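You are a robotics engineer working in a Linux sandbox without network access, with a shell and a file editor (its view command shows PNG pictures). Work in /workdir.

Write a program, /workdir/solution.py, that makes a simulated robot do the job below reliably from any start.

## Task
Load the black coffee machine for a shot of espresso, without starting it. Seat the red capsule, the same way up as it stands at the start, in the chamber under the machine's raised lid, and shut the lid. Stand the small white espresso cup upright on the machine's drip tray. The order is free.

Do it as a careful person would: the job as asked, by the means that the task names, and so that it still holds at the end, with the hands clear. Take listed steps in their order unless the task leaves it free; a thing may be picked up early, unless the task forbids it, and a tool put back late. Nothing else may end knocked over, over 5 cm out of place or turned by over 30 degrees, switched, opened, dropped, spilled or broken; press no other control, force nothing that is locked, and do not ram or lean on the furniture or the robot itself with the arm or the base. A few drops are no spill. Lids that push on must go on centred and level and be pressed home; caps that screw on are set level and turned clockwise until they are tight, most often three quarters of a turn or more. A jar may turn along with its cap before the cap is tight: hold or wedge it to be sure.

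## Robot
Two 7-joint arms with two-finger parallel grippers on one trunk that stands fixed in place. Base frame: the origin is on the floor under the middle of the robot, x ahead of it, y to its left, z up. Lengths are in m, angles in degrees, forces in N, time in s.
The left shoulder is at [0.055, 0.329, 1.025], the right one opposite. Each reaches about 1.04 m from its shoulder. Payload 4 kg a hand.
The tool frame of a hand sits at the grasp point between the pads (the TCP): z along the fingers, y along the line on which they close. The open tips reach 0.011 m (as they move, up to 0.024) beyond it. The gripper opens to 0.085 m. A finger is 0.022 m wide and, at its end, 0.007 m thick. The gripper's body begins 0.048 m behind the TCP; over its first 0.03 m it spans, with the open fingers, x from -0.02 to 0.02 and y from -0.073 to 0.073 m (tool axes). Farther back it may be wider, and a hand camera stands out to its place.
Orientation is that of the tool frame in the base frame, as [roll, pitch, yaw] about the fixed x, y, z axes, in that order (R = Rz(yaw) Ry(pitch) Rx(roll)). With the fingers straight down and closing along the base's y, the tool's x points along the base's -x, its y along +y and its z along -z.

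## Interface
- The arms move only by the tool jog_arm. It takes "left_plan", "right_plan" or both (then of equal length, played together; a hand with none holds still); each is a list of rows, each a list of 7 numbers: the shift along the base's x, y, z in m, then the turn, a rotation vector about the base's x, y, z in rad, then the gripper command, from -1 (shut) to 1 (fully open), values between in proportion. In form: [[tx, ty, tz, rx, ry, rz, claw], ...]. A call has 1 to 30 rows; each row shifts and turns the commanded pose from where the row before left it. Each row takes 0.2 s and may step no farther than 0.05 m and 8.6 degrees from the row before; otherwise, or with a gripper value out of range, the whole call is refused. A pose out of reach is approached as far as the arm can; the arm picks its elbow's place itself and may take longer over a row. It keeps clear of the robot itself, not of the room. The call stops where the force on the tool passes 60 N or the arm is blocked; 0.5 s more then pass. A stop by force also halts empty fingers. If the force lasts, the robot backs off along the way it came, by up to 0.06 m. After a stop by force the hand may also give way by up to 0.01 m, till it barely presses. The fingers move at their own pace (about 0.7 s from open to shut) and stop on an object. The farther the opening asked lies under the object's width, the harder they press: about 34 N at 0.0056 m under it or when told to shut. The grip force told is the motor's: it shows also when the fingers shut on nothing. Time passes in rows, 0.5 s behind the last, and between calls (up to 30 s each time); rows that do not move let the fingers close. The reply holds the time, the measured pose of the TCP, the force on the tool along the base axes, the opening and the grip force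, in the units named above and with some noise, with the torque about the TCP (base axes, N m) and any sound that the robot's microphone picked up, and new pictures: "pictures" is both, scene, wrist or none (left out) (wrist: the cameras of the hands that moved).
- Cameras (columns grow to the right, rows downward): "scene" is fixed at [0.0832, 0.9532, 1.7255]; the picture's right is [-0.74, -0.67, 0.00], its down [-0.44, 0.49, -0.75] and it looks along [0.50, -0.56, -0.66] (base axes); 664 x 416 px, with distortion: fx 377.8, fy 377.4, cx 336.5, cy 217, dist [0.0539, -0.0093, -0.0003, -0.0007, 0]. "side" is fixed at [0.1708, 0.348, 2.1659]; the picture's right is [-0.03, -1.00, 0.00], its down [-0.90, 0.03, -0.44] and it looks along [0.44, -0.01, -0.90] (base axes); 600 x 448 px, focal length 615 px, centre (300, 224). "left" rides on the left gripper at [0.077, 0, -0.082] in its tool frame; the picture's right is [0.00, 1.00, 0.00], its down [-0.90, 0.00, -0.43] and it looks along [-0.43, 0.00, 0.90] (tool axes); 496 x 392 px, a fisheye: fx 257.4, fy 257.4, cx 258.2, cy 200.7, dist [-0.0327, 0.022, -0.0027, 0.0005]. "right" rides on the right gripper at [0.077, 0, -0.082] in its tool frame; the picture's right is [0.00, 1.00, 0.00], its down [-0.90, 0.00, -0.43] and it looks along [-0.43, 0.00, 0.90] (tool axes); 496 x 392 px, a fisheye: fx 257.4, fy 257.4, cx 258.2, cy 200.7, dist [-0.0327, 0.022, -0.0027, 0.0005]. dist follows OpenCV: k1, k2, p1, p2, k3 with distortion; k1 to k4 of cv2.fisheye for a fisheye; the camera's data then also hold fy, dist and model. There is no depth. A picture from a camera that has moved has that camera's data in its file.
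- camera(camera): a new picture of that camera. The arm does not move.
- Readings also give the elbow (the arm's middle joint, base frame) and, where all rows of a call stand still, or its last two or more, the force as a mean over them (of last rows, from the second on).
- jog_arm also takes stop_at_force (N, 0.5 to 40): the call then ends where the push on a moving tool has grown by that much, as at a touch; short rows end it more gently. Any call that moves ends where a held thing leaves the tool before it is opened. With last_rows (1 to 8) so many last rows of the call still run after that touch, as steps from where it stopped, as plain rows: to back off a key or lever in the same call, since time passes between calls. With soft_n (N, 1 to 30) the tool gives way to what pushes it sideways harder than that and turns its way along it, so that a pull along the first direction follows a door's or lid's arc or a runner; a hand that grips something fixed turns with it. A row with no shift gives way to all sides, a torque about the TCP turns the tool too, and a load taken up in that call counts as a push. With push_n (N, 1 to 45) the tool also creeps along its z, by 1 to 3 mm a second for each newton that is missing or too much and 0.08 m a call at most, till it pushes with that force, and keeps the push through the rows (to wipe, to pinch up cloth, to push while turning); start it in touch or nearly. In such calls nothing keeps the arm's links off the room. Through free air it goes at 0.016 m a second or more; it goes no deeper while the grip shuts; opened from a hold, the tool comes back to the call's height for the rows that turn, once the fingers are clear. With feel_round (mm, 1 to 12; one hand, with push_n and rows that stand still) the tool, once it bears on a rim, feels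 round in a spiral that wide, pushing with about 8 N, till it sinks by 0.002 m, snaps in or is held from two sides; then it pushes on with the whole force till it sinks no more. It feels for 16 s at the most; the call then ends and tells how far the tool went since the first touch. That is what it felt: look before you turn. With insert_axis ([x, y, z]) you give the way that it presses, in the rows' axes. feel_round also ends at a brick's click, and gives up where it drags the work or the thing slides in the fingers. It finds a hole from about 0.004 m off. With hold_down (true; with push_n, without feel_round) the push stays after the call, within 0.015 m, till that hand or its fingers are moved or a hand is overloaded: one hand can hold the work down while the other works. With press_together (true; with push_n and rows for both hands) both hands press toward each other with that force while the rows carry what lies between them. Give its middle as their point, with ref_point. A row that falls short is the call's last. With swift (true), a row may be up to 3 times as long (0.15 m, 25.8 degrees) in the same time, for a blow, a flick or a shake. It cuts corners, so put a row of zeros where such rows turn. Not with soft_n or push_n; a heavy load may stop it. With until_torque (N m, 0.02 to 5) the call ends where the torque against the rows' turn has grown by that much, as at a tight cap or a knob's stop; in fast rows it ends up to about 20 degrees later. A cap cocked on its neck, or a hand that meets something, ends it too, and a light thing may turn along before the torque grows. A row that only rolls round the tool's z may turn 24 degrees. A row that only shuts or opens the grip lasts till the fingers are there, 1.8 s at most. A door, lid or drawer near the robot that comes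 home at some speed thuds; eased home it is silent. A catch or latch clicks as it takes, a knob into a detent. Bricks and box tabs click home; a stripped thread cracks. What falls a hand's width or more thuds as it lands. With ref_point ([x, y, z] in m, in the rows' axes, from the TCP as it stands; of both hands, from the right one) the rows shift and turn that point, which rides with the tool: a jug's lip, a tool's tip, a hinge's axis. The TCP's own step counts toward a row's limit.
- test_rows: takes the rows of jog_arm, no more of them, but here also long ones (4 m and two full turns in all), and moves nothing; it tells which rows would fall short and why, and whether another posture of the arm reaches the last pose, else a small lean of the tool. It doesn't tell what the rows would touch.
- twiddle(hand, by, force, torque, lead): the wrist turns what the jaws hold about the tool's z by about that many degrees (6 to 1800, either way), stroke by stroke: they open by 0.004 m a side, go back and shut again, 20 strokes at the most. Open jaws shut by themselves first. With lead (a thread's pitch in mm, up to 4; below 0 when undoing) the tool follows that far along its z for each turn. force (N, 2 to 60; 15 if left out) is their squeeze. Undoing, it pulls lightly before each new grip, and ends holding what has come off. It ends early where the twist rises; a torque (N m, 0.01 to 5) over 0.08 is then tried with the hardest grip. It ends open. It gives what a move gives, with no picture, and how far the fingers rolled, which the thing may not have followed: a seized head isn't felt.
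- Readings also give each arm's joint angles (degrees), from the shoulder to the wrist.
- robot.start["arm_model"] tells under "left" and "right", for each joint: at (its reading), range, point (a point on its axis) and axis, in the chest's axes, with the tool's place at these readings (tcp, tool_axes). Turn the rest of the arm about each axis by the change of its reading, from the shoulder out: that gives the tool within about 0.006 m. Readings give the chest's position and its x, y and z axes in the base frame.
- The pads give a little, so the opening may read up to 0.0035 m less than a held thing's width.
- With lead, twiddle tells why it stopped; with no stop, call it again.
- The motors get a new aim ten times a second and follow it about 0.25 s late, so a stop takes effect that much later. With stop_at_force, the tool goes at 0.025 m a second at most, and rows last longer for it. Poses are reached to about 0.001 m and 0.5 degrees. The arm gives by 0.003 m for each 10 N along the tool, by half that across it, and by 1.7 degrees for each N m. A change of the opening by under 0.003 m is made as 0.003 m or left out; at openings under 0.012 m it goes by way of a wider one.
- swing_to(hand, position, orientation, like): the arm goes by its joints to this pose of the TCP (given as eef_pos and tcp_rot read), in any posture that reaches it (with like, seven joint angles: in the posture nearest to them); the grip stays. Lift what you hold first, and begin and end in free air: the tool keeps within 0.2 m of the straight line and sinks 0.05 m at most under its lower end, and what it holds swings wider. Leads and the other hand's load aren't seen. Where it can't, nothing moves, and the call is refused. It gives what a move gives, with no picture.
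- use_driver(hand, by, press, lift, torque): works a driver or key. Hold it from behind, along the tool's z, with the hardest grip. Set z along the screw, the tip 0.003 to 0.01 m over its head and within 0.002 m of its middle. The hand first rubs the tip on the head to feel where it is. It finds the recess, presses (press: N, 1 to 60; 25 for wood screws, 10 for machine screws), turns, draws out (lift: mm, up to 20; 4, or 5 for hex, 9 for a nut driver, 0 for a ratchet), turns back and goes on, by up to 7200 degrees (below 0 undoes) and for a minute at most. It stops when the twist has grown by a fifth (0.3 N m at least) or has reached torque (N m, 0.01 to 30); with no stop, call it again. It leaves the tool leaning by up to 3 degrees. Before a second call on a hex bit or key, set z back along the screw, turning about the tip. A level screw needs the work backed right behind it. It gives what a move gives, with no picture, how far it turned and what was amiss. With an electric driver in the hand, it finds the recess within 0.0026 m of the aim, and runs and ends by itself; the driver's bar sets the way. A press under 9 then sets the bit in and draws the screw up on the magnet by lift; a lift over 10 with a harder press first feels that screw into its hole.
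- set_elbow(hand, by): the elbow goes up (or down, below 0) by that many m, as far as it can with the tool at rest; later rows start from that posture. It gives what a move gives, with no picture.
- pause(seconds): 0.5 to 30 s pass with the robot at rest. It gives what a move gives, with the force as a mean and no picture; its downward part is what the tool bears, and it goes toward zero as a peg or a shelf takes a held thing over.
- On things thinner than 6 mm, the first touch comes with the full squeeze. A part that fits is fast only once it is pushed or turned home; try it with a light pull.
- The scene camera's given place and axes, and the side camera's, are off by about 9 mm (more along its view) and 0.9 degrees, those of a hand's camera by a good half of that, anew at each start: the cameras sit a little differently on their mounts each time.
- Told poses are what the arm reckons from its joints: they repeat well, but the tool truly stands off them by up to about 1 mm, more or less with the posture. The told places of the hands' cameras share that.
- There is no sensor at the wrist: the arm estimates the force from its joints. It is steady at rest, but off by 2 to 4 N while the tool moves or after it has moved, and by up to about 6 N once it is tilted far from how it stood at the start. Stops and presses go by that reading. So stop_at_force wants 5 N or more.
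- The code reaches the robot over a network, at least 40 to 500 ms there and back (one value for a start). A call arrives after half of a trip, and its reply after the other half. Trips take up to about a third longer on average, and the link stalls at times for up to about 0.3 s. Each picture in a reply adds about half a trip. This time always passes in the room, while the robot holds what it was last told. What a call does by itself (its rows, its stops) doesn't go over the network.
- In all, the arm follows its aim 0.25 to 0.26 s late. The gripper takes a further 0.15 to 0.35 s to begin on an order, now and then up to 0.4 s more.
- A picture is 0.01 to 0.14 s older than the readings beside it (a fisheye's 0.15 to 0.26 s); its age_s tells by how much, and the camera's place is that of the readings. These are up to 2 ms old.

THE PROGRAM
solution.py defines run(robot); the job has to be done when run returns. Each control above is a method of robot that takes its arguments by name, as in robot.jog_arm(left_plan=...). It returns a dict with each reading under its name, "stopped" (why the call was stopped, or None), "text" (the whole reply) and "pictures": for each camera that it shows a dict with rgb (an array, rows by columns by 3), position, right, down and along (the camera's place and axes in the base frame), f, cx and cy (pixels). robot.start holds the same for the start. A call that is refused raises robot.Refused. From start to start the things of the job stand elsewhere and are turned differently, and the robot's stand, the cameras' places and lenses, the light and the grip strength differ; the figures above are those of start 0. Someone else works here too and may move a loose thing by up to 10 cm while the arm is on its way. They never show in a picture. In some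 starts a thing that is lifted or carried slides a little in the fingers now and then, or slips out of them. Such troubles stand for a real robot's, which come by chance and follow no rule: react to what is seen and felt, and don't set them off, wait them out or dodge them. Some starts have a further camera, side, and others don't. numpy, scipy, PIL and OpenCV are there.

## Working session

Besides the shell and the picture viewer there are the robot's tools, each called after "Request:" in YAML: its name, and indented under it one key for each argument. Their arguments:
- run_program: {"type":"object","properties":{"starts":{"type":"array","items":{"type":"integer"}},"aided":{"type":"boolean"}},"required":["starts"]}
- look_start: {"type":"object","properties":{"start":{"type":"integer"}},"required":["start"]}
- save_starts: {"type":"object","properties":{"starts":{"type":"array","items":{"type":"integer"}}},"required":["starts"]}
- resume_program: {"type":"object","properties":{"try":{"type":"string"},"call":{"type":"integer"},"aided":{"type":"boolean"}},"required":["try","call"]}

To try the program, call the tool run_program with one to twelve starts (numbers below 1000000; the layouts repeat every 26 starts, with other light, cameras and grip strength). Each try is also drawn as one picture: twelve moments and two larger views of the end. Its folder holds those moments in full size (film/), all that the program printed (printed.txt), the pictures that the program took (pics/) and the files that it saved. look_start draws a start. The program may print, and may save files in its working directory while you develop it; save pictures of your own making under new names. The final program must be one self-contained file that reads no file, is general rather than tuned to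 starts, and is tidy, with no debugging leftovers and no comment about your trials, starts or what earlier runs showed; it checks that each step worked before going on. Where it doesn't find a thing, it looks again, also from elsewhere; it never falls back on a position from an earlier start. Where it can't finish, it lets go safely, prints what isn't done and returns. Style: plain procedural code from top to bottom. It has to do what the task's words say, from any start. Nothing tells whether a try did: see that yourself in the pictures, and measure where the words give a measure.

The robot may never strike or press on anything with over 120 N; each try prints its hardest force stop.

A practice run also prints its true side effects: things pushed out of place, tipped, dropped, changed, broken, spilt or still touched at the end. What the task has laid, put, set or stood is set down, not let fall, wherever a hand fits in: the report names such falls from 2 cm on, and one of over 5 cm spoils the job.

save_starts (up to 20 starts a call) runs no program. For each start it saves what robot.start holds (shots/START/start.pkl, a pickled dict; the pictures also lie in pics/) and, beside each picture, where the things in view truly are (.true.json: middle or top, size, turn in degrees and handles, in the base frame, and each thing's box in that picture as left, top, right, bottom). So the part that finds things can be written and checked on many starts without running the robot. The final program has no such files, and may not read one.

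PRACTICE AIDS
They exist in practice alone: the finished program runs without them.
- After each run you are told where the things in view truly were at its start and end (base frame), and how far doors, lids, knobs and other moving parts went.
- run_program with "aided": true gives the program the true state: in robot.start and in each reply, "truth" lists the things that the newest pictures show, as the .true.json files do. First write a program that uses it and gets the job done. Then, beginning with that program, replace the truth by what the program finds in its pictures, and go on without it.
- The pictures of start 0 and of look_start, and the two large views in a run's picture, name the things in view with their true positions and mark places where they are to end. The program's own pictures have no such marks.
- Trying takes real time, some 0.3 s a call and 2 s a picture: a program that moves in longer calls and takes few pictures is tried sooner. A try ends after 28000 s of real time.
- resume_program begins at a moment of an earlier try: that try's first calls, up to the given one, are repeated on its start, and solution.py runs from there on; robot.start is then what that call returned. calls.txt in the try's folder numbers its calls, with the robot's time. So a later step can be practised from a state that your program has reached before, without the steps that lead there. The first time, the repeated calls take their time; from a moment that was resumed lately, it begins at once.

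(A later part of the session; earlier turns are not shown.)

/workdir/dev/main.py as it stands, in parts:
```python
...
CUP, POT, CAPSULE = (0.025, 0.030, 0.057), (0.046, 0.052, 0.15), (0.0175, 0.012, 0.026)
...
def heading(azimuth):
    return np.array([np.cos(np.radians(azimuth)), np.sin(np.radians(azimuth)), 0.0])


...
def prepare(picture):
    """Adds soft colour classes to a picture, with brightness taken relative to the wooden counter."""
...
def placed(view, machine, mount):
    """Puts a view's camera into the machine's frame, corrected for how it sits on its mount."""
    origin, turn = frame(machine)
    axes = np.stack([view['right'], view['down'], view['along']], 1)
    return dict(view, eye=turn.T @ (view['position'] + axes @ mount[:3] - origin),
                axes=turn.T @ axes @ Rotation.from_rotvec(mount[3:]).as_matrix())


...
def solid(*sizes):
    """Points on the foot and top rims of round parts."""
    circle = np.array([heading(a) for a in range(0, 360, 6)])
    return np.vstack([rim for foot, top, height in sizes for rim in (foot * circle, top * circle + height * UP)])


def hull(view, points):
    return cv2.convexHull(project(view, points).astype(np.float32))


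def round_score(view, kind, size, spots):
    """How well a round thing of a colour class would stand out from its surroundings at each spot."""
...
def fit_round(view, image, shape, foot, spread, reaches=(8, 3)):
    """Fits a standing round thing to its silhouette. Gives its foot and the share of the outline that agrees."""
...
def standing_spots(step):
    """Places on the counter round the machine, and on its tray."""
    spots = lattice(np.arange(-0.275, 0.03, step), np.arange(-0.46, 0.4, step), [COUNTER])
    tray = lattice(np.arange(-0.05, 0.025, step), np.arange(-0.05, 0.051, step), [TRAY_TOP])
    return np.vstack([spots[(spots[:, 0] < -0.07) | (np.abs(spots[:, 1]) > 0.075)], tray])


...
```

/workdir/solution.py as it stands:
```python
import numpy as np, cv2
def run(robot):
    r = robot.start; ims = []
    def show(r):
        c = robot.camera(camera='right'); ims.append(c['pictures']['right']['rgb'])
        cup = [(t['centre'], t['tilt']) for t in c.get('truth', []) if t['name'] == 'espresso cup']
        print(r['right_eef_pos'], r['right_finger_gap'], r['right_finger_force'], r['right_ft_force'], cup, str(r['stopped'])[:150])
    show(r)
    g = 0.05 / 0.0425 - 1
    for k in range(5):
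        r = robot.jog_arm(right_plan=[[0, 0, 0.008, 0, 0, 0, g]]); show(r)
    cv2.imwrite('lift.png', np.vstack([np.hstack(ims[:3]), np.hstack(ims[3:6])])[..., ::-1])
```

```bash
cd /workdir/dev; cat > t18.py <<'EOF'
import pickle, numpy as np, glob, types, json, cv2, time
from scipy.spatial.transform import Rotation
m=types.ModuleType('m'); m.LOG=lambda *a:None; exec(open('main.py').read(), m.__dict__)
def load(f,machine):
    d=json.load(open(f[:-4]+'.json')); d={k:(np.array(v) if isinstance(v,list) else v) for k,v in d.items()}
    d['rgb']=cv2.imread(f)[...,::-1]
    return d
def leaning(lean,az):
    p=m.solid(m.CUP)-m.CUP[2]/2*m.UP
    p=Rotation.from_rotvec(np.radians(lean)*m.heading(az+90)).apply(p); return p-p[:,2].min()*m.UP
ims=[]
for n in ('078','082','088','120','125','131','137','147'):
    f=f'../runs/034_start221/pics/{n}_right.png'; d=load(f,None)
    if n=='078': print({k:v for k,v in d.items() if k!='rgb'})
    v=m.placed(m.prepare(d),[.849,-.312,-45],np.zeros(6))
    spots=m.standing_spots(.003); g=spots[m.round_score(v,'white',m.CUP,spots).argmax()]
    foot,ag=m.fit_round(v,v['blue'],m.solid(m.CUP),g,[.01,.01,1e-5])
    t=time.time(); R=[(*m.fit_round(v,v['blue'],leaning(85,a),foot,[.01,.01,1e-5])[::-1],a) for a in range(-180,180,10)]; t=time.time()-t
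    R.sort(key=lambda r:-r[0]); print(n,foot.round(3),round(ag,2),[(round(r[0],2),r[2]) for r in R[:6]],R[0][1].round(3),round(t,2))
    im=cv2.resize(d['rgb'].copy(),None,fx=3,fy=3); h=m.hull(v,leaning(85,R[0][2])+R[0][1]); cv2.polylines(im,[((h+.5)*3).astype(np.int32)],True,(255,0,0),1)
    c=(h.mean((0,1))*3).astype(int); im=np.pad(im,((170,170),(170,170),(0,0))); ims.append(im[c[1]:c[1]+340,c[0]:c[0]+340])
cv2.imwrite('z.png',np.vstack([np.hstack(ims[:4]),np.hstack(ims[4:])])[...,::-1])
EOF
python3 t18.py
```

```text
{'position': array([ 0.5494, -0.0976,  1.3215]), 'right': array([-0.4085, -0.9128, -0.0014]), 'down': array([-0.86  ,  0.3854, -0.3345]), 'along': array([ 0.3059, -0.1354, -0.9424]), 'f': 257.4, 'cx': 258.2, 'cy': 200.7, 'fy': 257.4, 'dist': array([-0.0327,  0.022 , -0.0027,  0.0005]), 'model': 'fisheye', 'age_s': 0.24}
078 [-0.157 -0.214  0.92 ] 0.6 [(np.float64(0.9), -20), (np.float64(0.9), -10), (np.float64(0.77), 150), (np.float64(0.73), 160), (np.float64(0.71), 0), (np.float64(0.69), 170)] [-0.156 -0.216  0.92 ] 0.66
082 [-0.161 -0.213  0.92 ] 0.4 [(np.float64(0.52), -10), (np.float64(0.46), -20), (np.float64(0.4), 70), (np.float64(0.38), -110), (np.float64(0.35), -180), (np.float64(0.35), 160)] [-0.161 -0.214  0.92 ] 0.77
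088 [-0.165 -0.214  0.92 ] 0.29 [(np.float64(0.54), -10), (np.float64(0.42), 70), (np.float64(0.42), 160), (np.float64(0.42), 170), (np.float64(0.38), -180), (np.float64(0.38), -20)] [-0.161 -0.214  0.92 ] 0.74
120 [-0.158 -0.209  0.92 ] 0.29 [(np.float64(0.58), -10), (np.float64(0.5), -110), (np.float64(0.5), -20), (np.float64(0.44), 150), (np.float64(0.4), 160), (np.float64(0.38), -120)] [-0.161 -0.213  0.92 ] 0.74
125 [-0.157 -0.204  0.92 ] 0.29 [(np.float64(0.48), -110), (np.float64(0.38), -20), (np.float64(0.33), 160), (np.float64(0.31), 80), (np.float64(0.29), 170), (np.float64(0.27), -120)] [-0.155 -0.208  0.92 ] 0.79
131 [-0.159 -0.204  0.92 ] 0.31 [(np.float64(0.38), -20), (np.float64(0.33), -10), (np.float64(0.31), 70), (np.float64(0.27), -30), (np.float64(0.27), 170), (np.float64(0.25), -120)] [-0.16  -0.209  0.92 ] 0.73
137 [-0.16  -0.203  0.92 ] 0.44 [(np.float64(0.46), -20), (np.float64(0.42), -10), (np.float64(0.33), -110), (np.float64(0.33), 70), (np.float64(0.27), 60), (np.float64(0.25), 140)] [-0.161 -0.208  0.92 ] 0.73
147 [-0.166 -0.215  0.92 ] 0.29 [(np.float64(0.54), -10), (np.float64(0.5), -20), (np.float64(0.5), 170), (np.float64(0.46), 70), (np.float64(0.46), 160), (np.float64(0.35), -180)] [-0.162 -0.215  0.92 ] 0.7
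```

View /workdir/dev/z.png

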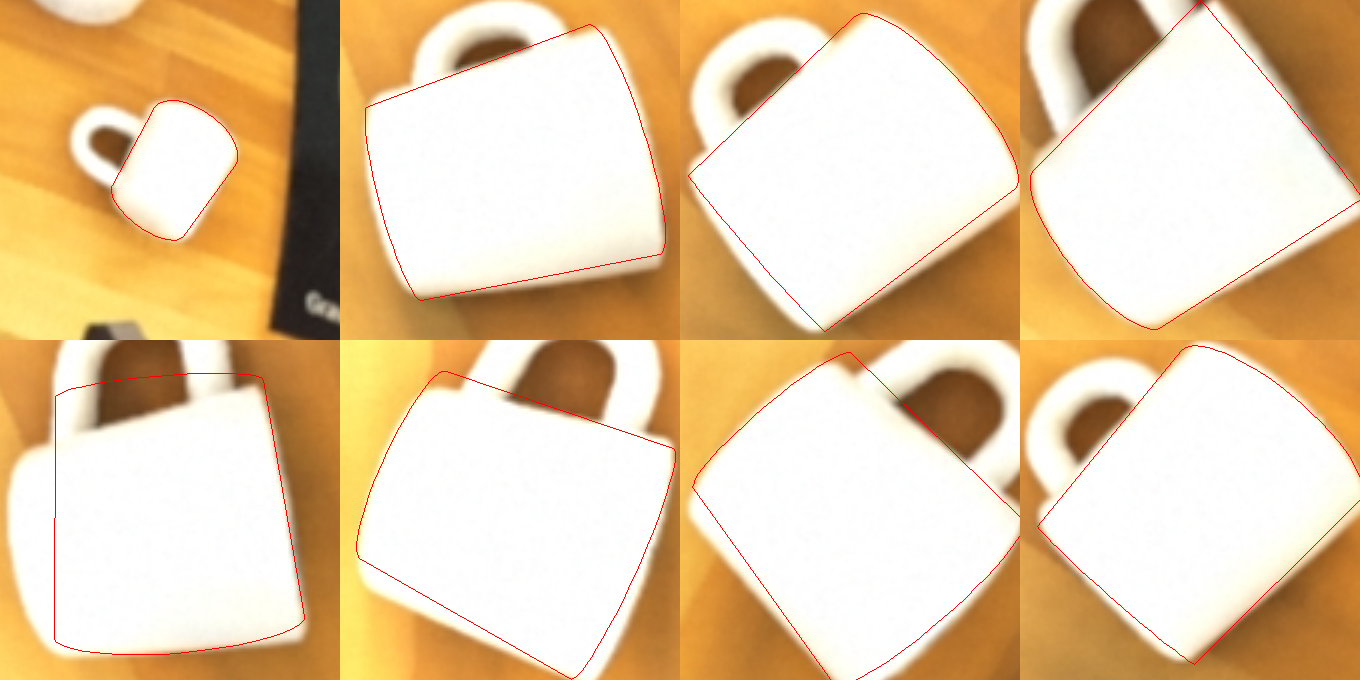

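```bash
cd /workdir && cat dev/build.sh && bash dev/build.sh final && diff solution.py dev/final_v034.py && wc -l solution.py && sed -n 1,330p dev/main.py
```

```text
#!/bin/bash
cd /workdir
if [ "$1" = final ]; then grep -v '^ *LOG(' dev/main.py > solution.py; else cat dev/main.py dev/tail.py $@ > solution.py; fi
python3 -m py_compile solution.py && wc -l solution.py
1040 solution.py
1040 solution.py
"""Load the capsule coffee machine: red capsule into the chamber, cup onto the drip tray, lid shut.

Once the machine is found, places are given in its frame: the origin lies on the floor under the chamber,
x runs toward the machine's back, y to the left, z up. A pose of the hand is [x, y, z, azimuth, tilt]:
the fingers close level, point toward the azimuth and are tilted up from straight down, the camera on top.
"""
import cv2
import numpy as np
from scipy.ndimage import map_coordinates
from scipy.optimize import least_squares
from scipy.spatial.transform import Rotation

UP = np.array([0.0, 0.0, 1.0])
COUNTER, TRAY_TOP, CHAMBER_FLOOR, HEAD_TOP = 0.92, 0.936, 1.11, 1.1385
MOUTH = 0.0205
HINGE = np.array([0.061, 0.0, 1.146])
SHUT_TAB_TOP = 1.1505

# Round things: radius at the foot, radius at the top, height.
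CUP, POT, CAPSULE = (0.025, 0.030, 0.057), (0.046, 0.052, 0.15), (0.0175, 0.012, 0.026)
HANDLE = np.array([[.038, .047], [.048, .046], [.057, .040], [.061, .030], [.056, .020], [.046, .014]])
CAPSULE_PARTS = [(0.018, 0.011, 0.026), (0.018, 0.0143, 0.019)]
LYING = 100

# Boxes that the hand keeps out of: x from, x to, y from, y to, z from, z to.
KEEP_OUT = np.array([
    [-0.061, 0.05, -0.064, 0.064, 0.80, 0.936],  # drip tray
    [-0.036, 0.05, -0.048, 0.048, 1.07, 1.139],  # brewing head
    [-0.018, 0.00, -0.009, 0.009, 1.05, 1.070],  # spout
    [0.000, 0.06, -0.042, 0.042, 1.20, 1.260],   # raised lid
    [0.046, 0.35, -0.300, 0.064, 0.80, 1.200],   # body and the back of the counter
    [-0.080, 0.35, 0.190, 0.700, 0.80, 1.240],   # microwave
    [0.015, 0.35, -0.220, 0.900, 1.34, 2.000],   # wall cupboard
    [-0.900, 0.35, -1.500, 1.000, 0.80, 0.922],  # counter
])
MOUNT_SPREAD = np.array([0.004, 0.004, 0.005, 0.008, 0.008, 0.008])

# Finger openings: to reach round a thing and to hold it. The tapered capsule is held only lightly.
OPENING = {'cup': 0.085, 'capsule': 0.06}
SQUEEZE = {'cup': 0.05, 'capsule': 0.026}
CUP_TILT, CAPSULE_TILT = 66, 57


# ---------------------------------------------------------------- geometry

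def heading(azimuth):
    return np.array([np.cos(np.radians(azimuth)), np.sin(np.radians(azimuth)), 0.0])


def unit(vectors):
    return vectors / (np.linalg.norm(vectors, axis=-1, keepdims=True) + 1e-12)


def wrap(angle):
    return (angle + 180) % 360 - 180


def lattice(*values):
    return np.stack(np.meshgrid(*values, indexing='ij'), -1).reshape(-1, len(values)).astype(float)


def frame(machine):
    """Origin and axes, in the base frame, of a machine that stands at [x, y, yaw]."""
    return np.array([*machine[:2], 0.0]), Rotation.from_euler('z', machine[2], degrees=True).as_matrix()


def hand_axes(azimuth, tilt):
    ahead, c, s = heading(azimuth), np.cos(np.radians(tilt)), np.sin(np.radians(tilt))
    x, z = c * ahead + s * UP, s * ahead - c * UP
    return np.stack([x, np.cross(z, x), z], 1)


def pose(point, azimuth, tilt):
    return np.array([*point, azimuth, tilt], float)


def tip_pose(point, azimuth, tilt):
    """The pose that puts the lower corner of the nearly shut fingertips at a point."""
    return pose(point - hand_axes(azimuth, tilt) @ [-0.011, 0, 0.023], azimuth, tilt)


def shifted(q, by):
    return q + np.array([*by, 0, 0])


# ---------------------------------------------------------------- pictures

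def ramp(x, none, full):
    return np.clip((x - none) / (full - none), 0, 1)


def prepare(picture):
    """Adds soft colour classes to a picture, with brightness taken relative to the wooden counter."""
    r, g, b = cv2.GaussianBlur(picture['rgb'].astype(np.float32) / 255, (0, 0), 0.7).transpose(2, 0, 1)
    warmth = (r - b) / (r + 0.05)
    wood = ramp(warmth, 0.3, 0.45) * ramp((g - b) / (np.abs(r - b) + 0.02), 0.25, 0.4)
    level = np.percentile(r[wood > 0.5], 75) if (wood > 0.5).sum() > 500 else 0.8
    bright = np.maximum(np.maximum(r, g), b) / level
    redness = r - np.maximum(g, b) - np.abs(g - b)
    return dict(picture, bright=bright, shade=np.log(bright + 0.04), blue=b / level, redness=redness / level,
                wood=wood * ramp(bright, 0.3, 0.5), dark=ramp(bright, 0.55, 0.35),
                grey=ramp(b / level, 0.15, 0.35) * ramp(warmth, 0.6, 0.4),
                white=ramp(b / level, 0.35, 0.55) * ramp(warmth, 0.5, 0.35),
                red=ramp(redness / (r + 0.06), 0.17, 0.27), teal=ramp((g - r) / (g + 0.15), 0.12, 0.25))


def placed(view, machine, mount):
    """Puts a view's camera into the machine's frame, corrected for how it sits on its mount."""
    origin, turn = frame(machine)
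    axes = np.stack([view['right'], view['down'], view['along']], 1)
    return dict(view, eye=turn.T @ (view['position'] + axes @ mount[:3] - origin),
                axes=turn.T @ axes @ Rotation.from_rotvec(mount[3:]).as_matrix())


def project(view, points):
    x, y, z = np.moveaxis((points - view['eye']) @ view['axes'], -1, 0)
    k = view.get('dist', np.zeros(5))
    if view.get('model') == 'fisheye':
        r = np.hypot(x, y) + 1e-12
        angle = np.arctan2(r, z)
        scale = angle / r * np.polyval([*k[::-1], 1], angle ** 2)
    else:
        z = np.maximum(z, 1e-3)
        scale = np.polyval([k[4], k[1], k[0], 1], np.minimum((x * x + y * y) / z ** 2, 1.5)) / z
    return np.stack([view['cx'] + view['f'] * scale * x, view['cy'] + view.get('fy', view['f']) * scale * y], -1)


def sample(image, pixels, outside=0.0):
    return map_coordinates(image, [pixels[..., 1], pixels[..., 0]], order=1, cval=outside)


def share(view, kind, points):
    """How much of each set of points shows a colour class."""
    return sample(view[kind], project(view, points)).mean(-1)


def across(along, outward):
    """Unit normals to directions in a picture, each on its outward side."""
    normals = unit(along[:, ::-1] * [1, -1])
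    return normals * np.sign((normals * outward).sum(1))[:, None]


def best_shift(image, pixels, normals, reach):
    """The shift of an outline at which the image rises most across it."""
    shifts = lattice(*[np.arange(-reach, reach + 1)] * 2)[:, None]
    rise = sample(image, pixels + shifts + 2 * normals, np.nan) - sample(image, pixels + shifts - 2 * normals, np.nan)
    return shifts[np.nan_to_num(np.clip(rise, -0.8, 0.8)).mean(1).argmax(), 0]


def edges(image, pixels, normals, reach):
    """The steepest rise of the image along each normal: where it lies and how steep it is."""
    t = np.arange(-reach - 1, reach + 1.01, 0.25)
    line = pixels[:, None] + t[:, None] * normals[:, None]
    aside = (normals[:, ::-1] * [1, -1])[:, None]
    profile = np.mean([sample(image, line + k * aside, np.nan) for k in (-1, 0, 1)], 0)
    rise = np.nan_to_num(profile[:, 8:] - profile[:, :-8])
    peak, index = rise.max(1), rise.argmax(1)
    weight = np.maximum(rise - 0.7 * peak[:, None], 0) * (np.abs(np.arange(rise.shape[1]) - index[:, None]) < 7) + 1e-9
    offset = weight @ t[4:-4] / weight.sum(1)
    return pixels + normals * offset[:, None], peak * (index > 0) * (index < rise.shape[1] - 1)


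def settle(misses, start, prior, spread):
    """Robust least squares on misses in pixels, drawn lightly toward a prior."""
    x = start
    for scale in (3.0, 0.8):
        def cost(x):
            m = misses(x) / scale
            return np.r_[scale * np.sign(m) * np.sqrt(np.log1p(m * m)), 1.5 * (x - prior) / spread]
        x = least_squares(cost, x, x_scale=spread).x
    return x


# ---------------------------------------------------------------- finding the machine

def machine_match(view, spots, yaw):
    """How much the picture looks like a dark tray, head and body with a silver side on bare wood."""
    turn = frame([0, 0, yaw])[1]
    score = 1.0
    for kind, points in (('dark', lattice([-.053, -.035], [-.056, -.04], [TRAY_TOP])),
                         ('dark', lattice([-.053, -.035], [.056, .04], [TRAY_TOP])),
                         ('dark', lattice([-.025, .02], [-.035, .035], [HEAD_TOP])),
                         ('dark', lattice([-.034], [-.035, 0, .035], [1.08, 1.12])),
                         ('dark', lattice([.046], [-.035, .035], [.96, 1.0])),
                         ('wood', lattice([-.075, -.09], [-.06, -.02, .02, .06], [COUNTER])),
                         ('wood', lattice([-.055, -.02, .015, .05], [.082], [COUNTER])),
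                         ('wood', lattice([-.06, -.045, -.03], [-.08], [COUNTER]))):
        score = score * (0.05 + 0.95 * share(view, kind, spots[:, None] + points @ turn.T))
    side = (view['eye'] - spots) @ turn[:, 1]
    flanks = spots + 0.061 * np.sign(side)[:, None] * turn[:, 1]
    panel = flanks[:, None] + lattice([.08, .16], [0], [.98, 1.04, 1.1]) @ turn.T
    return score * np.where(np.abs(side) > 0.2, 0.1 + 0.9 * share(view, 'grey', panel), 0.7)


def search_machine(view, guess, spans, doubted=()):
    """The best [x, y, yaw] for the machine within spans of a guess, and its score. Doubted places count for less."""
    view = placed(view, np.zeros(3), np.zeros(6))
    for steps in ([0.01, 0.01, 8], [0.004, 0.004, 2]):
        xs, ys, yaws = [at + np.arange(-span, span + step / 2, step) for at, span, step in zip(guess, spans, steps)]
        spots = lattice(xs, ys, [0])
        score = np.array([machine_match(view, spots, yaw) for yaw in yaws])
        for place in doubted:
            score[:, np.linalg.norm(spots[:, :2] - place[:2], axis=1) < 0.15] *= 0.3
        near_best = np.linalg.norm(spots - spots[score.max(0).argmax()], axis=1) < 0.05
        weight = score * (score > 0.8 * score.max()) * near_best
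        guess = np.array([*(weight.sum(0) @ spots[:, :2]), weight.sum(1) @ yaws]) / weight.sum()
        spans = [0.024, 0.024, 12]
    return guess, score.max()


def stroke(start, end, count, outward):
    """Points on a straight edge, each with the edge's direction and its brighter side."""
    return np.array([[p, np.subtract(end, start), outward] for p in np.linspace(start, end, count)])


def outline(view, part):
    """Edges of the chamber's mouth or the tray, or, in the tool's frame, of an open finger's pad."""
    if part == 'mouth':
        ends = [stroke([x, -.014, HEAD_TOP], [x, .014, HEAD_TOP], 8, [x, 0, 0]) for x in (-.0196, .0214)]
        sides = [stroke([-.014, y, HEAD_TOP], [.014, y, HEAD_TOP], 8, [0, np.sign(y), 0]) for y in (-MOUTH, MOUTH)]
        return np.vstack(ends + sides)
    if part == 'tray':
        sides = [(k, COUNTER + 0.003 if k * view['eye'][1] > 0.064 else TRAY_TOP - 0.002) for k in (-1, 1)]
        return np.vstack([stroke([-.0584, -.052, COUNTER + 0.003], [-.0584, .052, COUNTER + 0.003], 12, [-1, 0, 0])]
                         + [stroke([-.05, k * .0644, z], [.03, k * .0644, z], 10, [0, k, 0]) for k, z in sides])
    k = 1 if part == 'right pad' else -1
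    return np.vstack([stroke([-.008, k * .0429, .0126], [.006, k * .0429, .0126], 6, [0, 0, 1]),
                      stroke([-.011, k * .0429, -.012], [-.011, k * .0429, .008], 6, [-1, 0, 0]),
                      stroke([.011, k * .0442, -.008], [.011, k * .0442, .006], 6, [1, 0, 0])])


def measure(view, part, reach):
    """Model points of a part whose edge shows in the picture, with the pixels and normals found for them."""
    points, along, outward = outline(view, part).transpose(1, 0, 2)
    pixels = project(view, points)
    normals = across(project(view, points + 0.01 * along) - pixels, project(view, points + 0.001 * outward) - pixels)
    found, rise = edges(view['bright'], pixels + best_shift(view['shade'], pixels, normals, reach), normals, 3)
    outer, inner = found + 3 * normals, found - 3 * normals
    contrast = sample(view['shade'], outer) - sample(view['shade'], inner)
    good = (rise > 0) & (contrast > 0.25) & (sample(view['dark'], inner) > 0.5)
    if part in ('mouth', 'tray'):
        good &= sample(view['dark' if part == 'mouth' else 'wood'], outer) > 0.5
    return points[good], found[good], normals[good]


def fit_edges(jobs, start, spread, reach):
    """Fits [machine, mount] to (view, part) jobs. Also gives the number of edge points that agree."""
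    def camera(view, part, x):
        return placed(view, np.zeros(3) if 'pad' in part else x[:3], x[3:])

    def misses(x):
        return np.concatenate([((project(camera(*job, x), points) - found) * normals).sum(1)
                               for job, (points, found, normals) in zip(jobs, seen)])

    x = start
    for wide in (True, False):
        seen = [measure(camera(view, part, x), part, (28 if 'pad' in part else reach) if wide else 3)
                for view, part in jobs]
        x = settle(misses, x, start, spread)
    return x, int((np.abs(misses(x)) < 2).sum())


# ---------------------------------------------------------------- finding loose things

def solid(*sizes):
    """Points on the foot and top rims of round parts."""
    circle = np.array([heading(a) for a in range(0, 360, 6)])
    return np.vstack([rim for foot, top, height in sizes for rim in (foot * circle, top * circle + height * UP)])


def hull(view, points):
    return cv2.convexHull(project(view, points).astype(np.float32))


def round_score(view, kind, size, spots):
    """How well a round thing of a colour class would stand out from its surroundings at each spot."""
    foot, top, height = size
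    ahead = unit((spots - view['eye']) * [1, 1, 0])[:, None]
    aside = np.cross(UP, ahead)

    def ring(radius, z, angles, kind=kind):
        a = np.radians(angles)[:, None]
        return share(view, kind, (spots + z * UP)[:, None] + radius * (np.cos(a) * ahead + np.sin(a) * aside))

    around, wide = np.arange(0, 360, 45), max(foot, top) + 0.007
    score = ring(top - 0.003, height, around) ** 2
    for r, z, other in ((foot - 0.004, 0.002, 'wood'), (foot / 3, height / 2, 'wood'), (foot / 3, height / 2, 'dark')):
        score = score * (1 - 0.4 * ring(r, z, around, other))
    for out in (ring(wide, height, [-40, 0, 40]), ring(foot + 0.012, 0, [140, 180, 220]),
                *[(ring(wide, height, [a]) + ring(wide, height / 3, [a])) / 2 for a in (-90, 90)]):
        score = score * (1 - 0.7 * out)
    return score


def fit_round(view, image, shape, foot, spread, reaches=(8, 3)):
    """Fits a standing round thing to its silhouette. Gives its foot and the share of the outline that agrees."""
    start = foot

    def misses(x):
        return ((project(view, points + x) - found) * normals).sum(1)[good]

    for reach in reaches:
        order = cv2.convexHull(project(view, shape + foot).astype(np.float32), returnPoints=False).ravel()
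        loop = shape[np.r_[order, order[0]]]
        length = np.r_[0, np.cumsum(np.linalg.norm(np.diff(project(view, loop + foot), axis=0), axis=1))]
        points = np.stack([np.interp(np.arange(48) * length[-1] / 48, length, axis) for axis in loop.T], 1)
        pixels = project(view, points + foot)
        normals = across(np.roll(pixels, -1, 0) - np.roll(pixels, 1, 0), pixels - pixels.mean(0))
        found, rise = edges(-image, pixels, normals, reach)
        good = rise > 0.05
        foot = settle(misses, foot, start, np.array(spread))
    return foot, (np.abs(misses(foot)) < 1.5).sum() / 48


def handle_azimuth(view, foot, last):
    """The direction in which a white strip stands out from the cup's body; in doubt, the one last seen."""
    body, angles, scores = hull(view, solid(CUP) + foot), np.arange(-180, 180, 3), []
    for angle in angles:
        points = foot + HANDLE[:, :1] * heading(angle) + HANDLE[:, 1:] * UP
        points = points[[cv2.pointPolygonTest(body, tuple(p), True) < -2 for p in project(view, points).tolist()]]
        white = [sample(view['white'], project(view, points + aside * heading(angle + 90))).sum()
                 for aside in (-.002, .002, -.014, .014)]
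        scores.append((sum(white[:2]) - 0.3 * sum(white[2:]) - max(white[2:])) / (len(points) + 1))
    scores = np.array(scores) + 0.01
    if last is not None:
        scores += 0.3 * ramp(np.abs(wrap(angles - last)), 40, 10)
    off = wrap(angles - angles[scores.argmax()])
    return wrap(angles[scores.argmax()] + off[(np.abs(off) < 25) & (scores >= 0.85 * scores.max())].mean())
```

```bash
cd /workdir && sed -n 330,700p dev/main.py
```

```text
def standing_spots(step):
    """Places on the counter round the machine, and on its tray."""
    spots = lattice(np.arange(-0.275, 0.03, step), np.arange(-0.46, 0.4, step), [COUNTER])
    tray = lattice(np.arange(-0.05, 0.025, step), np.arange(-0.05, 0.051, step), [TRAY_TOP])
    return np.vstack([spots[(spots[:, 0] < -0.07) | (np.abs(spots[:, 1]) > 0.075)], tray])


def find_cup(view, last=None):
    """The upright cup on the counter or the tray, with the direction of its handle, or None."""
    spots = standing_spots(0.003)
    score, guesses = round_score(view, 'white', CUP, spots), [last['place']] if last else []
    for _ in range(4):
        guesses.append(spots[score.argmax()])
        score = score * (np.linalg.norm(spots - guesses[-1], axis=1) > 0.02)
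    fits = [fit_round(view, view['blue'], solid(CUP), guess, [0.01, 0.01, 1e-5]) for guess in guesses]
    foot, agree = max(fits, key=lambda fit: fit[1])
    LOG('cup', foot, agree)
    if agree < 0.55:
        return None
    unmoved = last and np.linalg.norm(foot - last['place']) < 0.006
    return dict(place=foot, lean=0, azimuth=handle_azimuth(view, foot, last['azimuth'] if unmoved else None))


def leaning_capsule(lean, azimuth):
    """Points of a capsule that rests with its middle over the origin, its top leaning toward an azimuth."""
    points = solid(*CAPSULE_PARTS) - CAPSULE[2] / 2 * UP
    points = Rotation.from_rotvec(np.radians(lean) * heading(azimuth + 90)).apply(points)
    return points - points[:, 2].min() * UP


def patch(view, mask, spots):
    """Outline of the patch in a mask that covers the most spots, or None."""
    labels = cv2.connectedComponents(mask.astype(np.uint8))[1]
    pixels = project(view, spots)
    counts = np.bincount(map_coordinates(labels, [pixels[:, 1], pixels[:, 0]], order=0), minlength=2)[1:]
    if counts.max() < 8:
        return None
    return cv2.convexHull(np.argwhere(labels == counts.argmax() + 1)[:, ::-1].astype(np.float32))


def centroid(polygon):
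    m = cv2.moments(polygon)
    return np.array([m['m10'], m['m01']]) / (m['m00'] + 1e-9)


def overlap(a, b):
    common = cv2.intersectConvexConvex(a, b)[0]
    return common / (cv2.contourArea(a) + cv2.contourArea(b) - common + 1e-9)


def find_capsule(view, last=None):
    """The red capsule with how far and which way it leans, or None. In doubt it stands, unless just seen lying."""
    spots = standing_spots(0.004)
    blob = patch(view, view['red'] > 0.5, spots + 0.013 * UP)
    if blob is None:
        return None
    middle = centroid(blob)
    near = spots[np.linalg.norm(project(view, spots + 0.013 * UP) - middle, axis=1).argmin()]
    slope = np.stack([project(view, near + d) - project(view, near) for d in 0.001 * np.eye(3)[:2]], 1) / 0.001
    fallen = last['lean'] if last and np.linalg.norm(last['place'] - near) < 0.015 else 0
    bonus, fits = {fallen: 0.1 if fallen else 0.04}, []
    for lean, azimuth in [(0, 0), (180, 0)] + [(LYING, a) for a in range(-180, 180, 10)]:
        points, place = leaning_capsule(lean, azimuth), near
        for _ in range(3):
            place = place + [*np.linalg.solve(slope, middle - centroid(hull(view, points + place))), 0]
        fits.append((overlap(blob, hull(view, points + place)) + bonus.get(lean, 0), place, lean, azimuth))
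    best = max(fits, key=lambda fit: fit[0])
    LOG('capsule', best, [round(f[0], 2) for f in fits[:2]], max(f[0] for f in fits[2:]))
    return dict(place=best[1], lean=best[2], azimuth=best[3]) if best[0] > 0.65 else None


def capsule_seated(view):
    """Whether the bright red in the chamber's mouth is that of a capsule which stands on the chamber's floor."""
    width = np.linspace(-MOUTH, MOUTH, 21)
    blob = patch(view, view['redness'] > 0.2, lattice(width, width, [HEAD_TOP]))
    if blob is None:
        return False
    mouth = hull(view, lattice([-MOUTH, MOUTH], [-MOUTH, MOUTH], [HEAD_TOP]))
    play = np.linspace(-0.004, 0.004, 9)
    shown = [cv2.intersectConvexConvex(mouth, hull(view, solid(CAPSULE) + foot))[1]
             for foot in lattice(play, play, [CHAMBER_FLOOR])]
    best = max(overlap(blob, part) for part in shown if part is not None)
    LOG('seated', best)
    return best > 0.7


def find_neighbours(view):
    """The pot and the other capsule as posts to keep clear of: x, y, radius, top."""
    found = []
    for kind, size, step in (('white', POT, 0.005), ('teal', CAPSULE, 0.003)):
        spots = standing_spots(step)
        score = round_score(view, kind, size, spots)
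        LOG(kind, spots[score.argmax()], score.max())
        if score.max() > 0.1:
            found.append((*spots[score.argmax(), :2], max(size[:2]) + 0.002, COUNTER + size[2]))
    return found


# ---------------------------------------------------------------- moving

def tool(s):
    """Place and axes of the working hand in the base frame."""
    point, angles = s['reading'][s['hand'] + '_eef_pos'], s['reading'][s['hand'] + '_tcp_rot']
    return np.array(point), Rotation.from_euler('xyz', angles, degrees=True).as_matrix()


def here(s):
    """The hand's pose, its azimuth counted on from the last one so that the wrist is never wound round."""
    (origin, turn), (point, axes) = frame(s['machine']), tool(s)
    last = s['azimuth'][s['hand']]
    azimuth = last + wrap(np.degrees(np.arctan2(axes[0, 1], -axes[1, 1])) - last)
    tilt = np.degrees(np.arctan2(axes[:, 2] @ heading(azimuth), -axes[2, 2]))
    return pose(turn.T @ (point - origin), azimuth - s['machine'][2], tilt)


def between(path, step, angle):
    poses = []
    for a, b in zip(path, path[1:]):
        count = int(max(np.linalg.norm((b - a)[:3]) / step, np.linalg.norm((b - a)[3:]) / angle)) + 1
        poses += list(np.linspace(a, b, count + 1)[1:])
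    return poses


def rows_along(s, path, step, angle):
    (origin, turn), (point, axes) = frame(s['machine']), tool(s)
    rows = []
    for q in between([here(s), *path], step, angle):
        next_point, next_axes = origin + turn @ q[:3], turn @ hand_axes(*q[3:])
        rows.append([*(next_point - point), *Rotation.from_matrix(next_axes @ axes.T).as_rotvec()])
        point, axes = next_point, next_axes
    return rows


def plan_argument(s, rows):
    return {s['hand'] + '_plan': [[float(x) for x in (*row, s['opening'] / 0.0425 - 1)] for row in rows]}


def jog(s, rows, **stops):
    s['reading'] = s['robot'].jog_arm(**plan_argument(s, rows), **stops)
    s['azimuth'][s['hand']] = here(s)[3] + s['machine'][2]
    s['click'] |= 'heard: click' in s['reading']['text']
    s['lost'] |= 'left the tool' in s['reading']['text']
    return not s['reading']['stopped']


def move(s, path, step=0.03, **stops):
    """Follows a path of poses. Tells whether the hand arrived."""
    rows = rows_along(s, path, step, 6) + ([] if stops else [np.zeros(6)])
    if not all(jog(s, rows[i:i + 26], **stops) for i in range(0, len(rows), 26)):
        return False
    error = here(s) - path[-1]
    return np.linalg.norm(error[:3]) < 0.005 and np.linalg.norm(error[3:]) < 3


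def reachable(s, path):
    try:
        return 'fall short' not in s['robot'].test_rows(**plan_argument(s, rows_along(s, path, 0.4, 60)))['text']
    except s['robot'].Refused:
        return False


def grip(s, opening):
    if opening != s['opening']:
        s['opening'] = opening
        jog(s, np.zeros((3, 6)))
    s['lost'] = False


def holding(s):
    return not s['lost'] and s['reading'][s['hand'] + '_finger_gap'] > s['opening'] + 0.001


def set_down(s, goal):
    """Lowers what is held till it touches. Tells whether that was at the goal's height."""
    for force in (5, 9):
        move(s, [shifted(goal, -0.008 * UP)], 0.002, stop_at_force=force)
        if here(s)[2] < goal[2] + 0.003:
            return True
    return False


def look(s):
    return placed(prepare(s['robot'].camera(camera=s['hand'])['pictures'][s['hand']]), s['machine'], s['mount'])


def hand_balls(opening):
    """Balls in the tool's frame that cover the fingers, the gripper, its camera and the wrist."""
    y = opening / 2
    side = np.array([[0, y + .003, .008, .009], [0, y + .003, -.008, .009], [0, y + .012, -.026, .015],
                     [0, y + .012, -.045, .018], [0, .048, -.066, .02], [0, .017, -.068, .02],
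                     [.065, .024, -.154, .023]])
    middle = [[-.043, 0, -.091, .017], [-.043, 0, -.104, .017], [.082, 0, -.094, .019], [0, 0, -.125, .04]]
    return np.vstack([side, side * [1, -1, 1, 1], middle, lattice([0], [0], np.arange(-.16, -.33, -.03), [.046])])


def posts(s, without=None):
    """Everything known to stand on the counter: x, y, radius, top."""
    known = list(s['neighbours'])
    if s['cup'] and without != 'cup':
        foot = s['cup']['place']
        handle = foot + 0.05 * heading(s['cup']['azimuth'])
        known += [(*foot[:2], CUP[1], foot[2] + CUP[2]), (*handle[:2], 0.017, foot[2] + 0.05)]
    if s['capsule'] and without != 'capsule':
        foot = s['capsule']['place']
        known.append((*foot[:2], 0.021, foot[2] + (0.036 if s['capsule']['lean'] else CAPSULE[2])))
    return known


def clearance(path, balls, standing):
    centres = np.vstack([q[:3] + balls[:, :3] @ hand_axes(*q[3:]).T for q in path])
    outside = np.maximum(KEEP_OUT[:, ::2] - centres[:, None], centres[:, None] - KEEP_OUT[:, 1::2])
    room = np.linalg.norm(np.maximum(outside, 0), axis=2).min(1)
    for x, y, radius, top in standing:
        outside = [np.hypot(centres[:, 0] - x, centres[:, 1] - y) - radius, centres[:, 2] - top]
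        room = np.minimum(room, np.linalg.norm(np.maximum(outside, 0), axis=0))
    return (room - np.tile(balls[:, 3], len(path))).min()


def route(a, b, balls, standing):
    """A clear way from pose a to pose b: straight, or else drawn back from the machine and higher. Or None."""
    ways = [[]]
    for back, rise in ((0, 0), (0, .02), (-.17, 0), (-.17, .02), (-.22, 0), (-.22, .02),
                       (0, .06), (-.22, .06), (-.28, 0), (-.3, .15)):
        over = [np.r_[q[:2], max(a[2], b[2]) + rise, q[3:]] for q in (a, b)]
        drawn = [np.r_[min(q[0], back), q[1:]] for q in over]
        ways += [[over[0], *drawn, over[1]], [np.r_[drawn[0][0], a[1:]], *drawn, over[1]]]
    margin = min(0.015, clearance([a, b], balls, standing) - 0.001)
    for way in ways:
        way = [q for q, before in zip([*way, b], [a, *way]) if np.abs(q - before).max() > 1e-6] or [b]
        if clearance(between([a, *way], 0.015, 8), balls, standing) > margin:
            return way
    return None


def travel(s, goal):
    """Takes the empty hand to a pose high in free air, changing the arm's posture if that is needed."""
    way = route(here(s), goal, hand_balls(s['opening']), posts(s))
    if way is None:
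        return False
    if move(s, way):
        return True
    if s['reading']['stopped'] or here(s)[0] > -0.28 or here(s)[2] < 1.15:
        return False
    origin, turn = frame(s['machine'])
    point = origin + turn @ goal[:3]
    angles = Rotation.from_matrix(turn @ hand_axes(*goal[3:])).as_euler('xyz', degrees=True)
    try:
        s['reading'] = s['robot'].swing_to(hand=s['hand'], position=point.tolist(), orientation=angles.tolist())
    except s['robot'].Refused:
        return False
    s['azimuth'][s['hand']] = goal[3] + s['machine'][2]
    return not s['reading']['stopped']


def shoulder(s):
    origin, turn = frame(s['machine'])
    start = s['robot'].start
    return turn.T @ (np.add(start['arm_model'][s['hand']]['point'][1], start['chest position']) - origin)


def reach_azimuth(s, point):
    """The direction from the working arm's shoulder to a point."""
    way = point - shoulder(s)
    return np.degrees(np.arctan2(way[1], way[0]))


def stretch(s, q):
    """How far a pose puts the wrist from the shoulder."""
    return np.linalg.norm(q[:3] - 0.31 * hand_axes(*q[3:])[:, 2] - shoulder(s))


def awkwardness(s, q):
    """A cost for a grasp that turns the hand far from the arm's line, folds the elbow tightly or has failed before."""
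    turn = abs(q[3] - 0.6 * reach_azimuth(s, q[:3]))
    failures = sum((np.abs(q - other) < [0.04, 0.04, 0.04, 25, 10]).all() for other in s['failed'])
    return turn + 6 * max(0, turn - 45) * (q[4] > 45) + 3000 * max(0, 0.28 - stretch(s, q)) + 200 * failures


# ---------------------------------------------------------------- step 1: the machine

def raise_hand(s, hand, machine):
    """Makes a hand the working one and turns its camera to the front, after sending the other one back."""
    if s['hand'] not in (None, hand):
        origin, turn = frame(s['machine'])
        rest = turn.T @ (s['robot'].start[s['hand'] + '_eef_pos'] - origin)
        move(s, [pose([*rest[:2], 1.21], here(s)[3], 0)])
    s.update(hand=hand, machine=np.array(machine, float), mount=np.zeros(6))
    s['front'] = 0.45 * reach_azimuth(s, np.zeros(3))
    q = here(s)
    return move(s, [pose([*q[:2], 1.2], (q[3] + s['front']) / 2, q[4]), pose([*q[:2], 1.21], s['front'], q[4])])


def measure_machine(s, guess):
    """Looks at the machine with the nearer hand, and fits its place and the camera's mount together."""
    hand = 'left' if guess[1] > 0 else 'right'
    if not (raise_hand(s, hand, guess) and travel(s, pose([-0.3, 0, 1.22], s['front'], 55))):
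        return False
    view = look(s)
    s['machine'], score = search_machine(view, guess, [0.11, 0.11, 16])
    LOG('confirm', s['machine'], score)
    if score < 0.1:
        return False
    jobs = []
    for turn in (-15, 10, None):
        point, axes = tool(s)
        in_tool = dict(view, position=axes.T @ (view['position'] - point),
                       **{key: axes.T @ view[key] for key in ('right', 'down', 'along')})
        jobs += [(view, 'mouth'), (view, 'tray'), (in_tool, 'left pad'), (in_tool, 'right pad')]
        fit, agree = fit_edges(jobs, np.r_[s['machine'], np.zeros(6)], np.r_[0.05, 0.05, 20, MOUNT_SPREAD], 18)
        LOG('machine', fit, agree, len(jobs))
        if agree < 19 * len(jobs):
            return False
        s['machine'], s['mount'] = fit[:3], fit[3:]
        s['front'] = 0.45 * reach_azimuth(s, np.zeros(3))
        if turn is not None:
            if not move(s, [pose(1.19 * UP - 0.12 * heading(s['front'] + turn), s['front'] + turn, 60)]):
                return False
            view = look(s)
    return True


def find_machine(s):
    """Takes a first guess from the scene camera or, failing that, from a raised hand's or the side camera."""
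    robot, doubted = s['robot'], []
    for camera in ('scene', 'left', 'right', 'side'):
        if camera not in robot.start['pictures']:
            continue
        if camera in ('left', 'right'):
            raise_hand(s, camera, [0, 0, 0])
            move(s, [pose([0.38, 0.3 if camera == 'left' else -0.3, 1.25], 0, 55)])
        view = prepare(robot.camera(camera=camera)['pictures'][camera])
        guess, score = search_machine(view, [0.72, 0, 0], [0.42, 0.9, 80], doubted)
        LOG('guess', camera, guess, score)
        if score > 0.12:
            if measure_machine(s, guess):
                return True
            doubted.append(guess)
    return False


# ---------------------------------------------------------------- picking up

def look_for(s, name):
    return (find_cup if name == 'cup' else find_capsule)(look(s), s[name])


def survey(s, name):
    """Looks over the counter, from further places if the thing wanted doesn't show."""
    grip(s, OPENING['cup'])
    places = (-.36, -.06, 0, 45), (-.33, .14, 0, 35), (-.33, -.24, 0, 35), (-.22, .14, -20, 45), (-.22, -.26, 10, 45)
    for i, (x, y, turn, tilt) in enumerate(places):
        if not travel(s, pose([x, y, 1.21], s['front'] + turn, tilt)):
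            continue
        if i == 0:
            view = look(s)
            s.update(neighbours=find_neighbours(view), cup=find_cup(view, s['cup']), capsule=find_capsule(view))
        else:
            s[name] = look_for(s, name)
        if s[name]:
            return True
    return False


def first_workable(s, name, options):
    """The best option whose whole way is clear and within reach, or None.

    An option is its cost, the grasp, the poses that end the carry, and whether these lead to the thing's last place.
    """
    thing, others, empty, rated = s[name], posts(s, name), hand_balls(OPENING[name]), []
    parts = {'cup': [(0.03 * UP, 0.031), (0.028 * UP + 0.045 * heading(thing['azimuth']), 0.023)],
```

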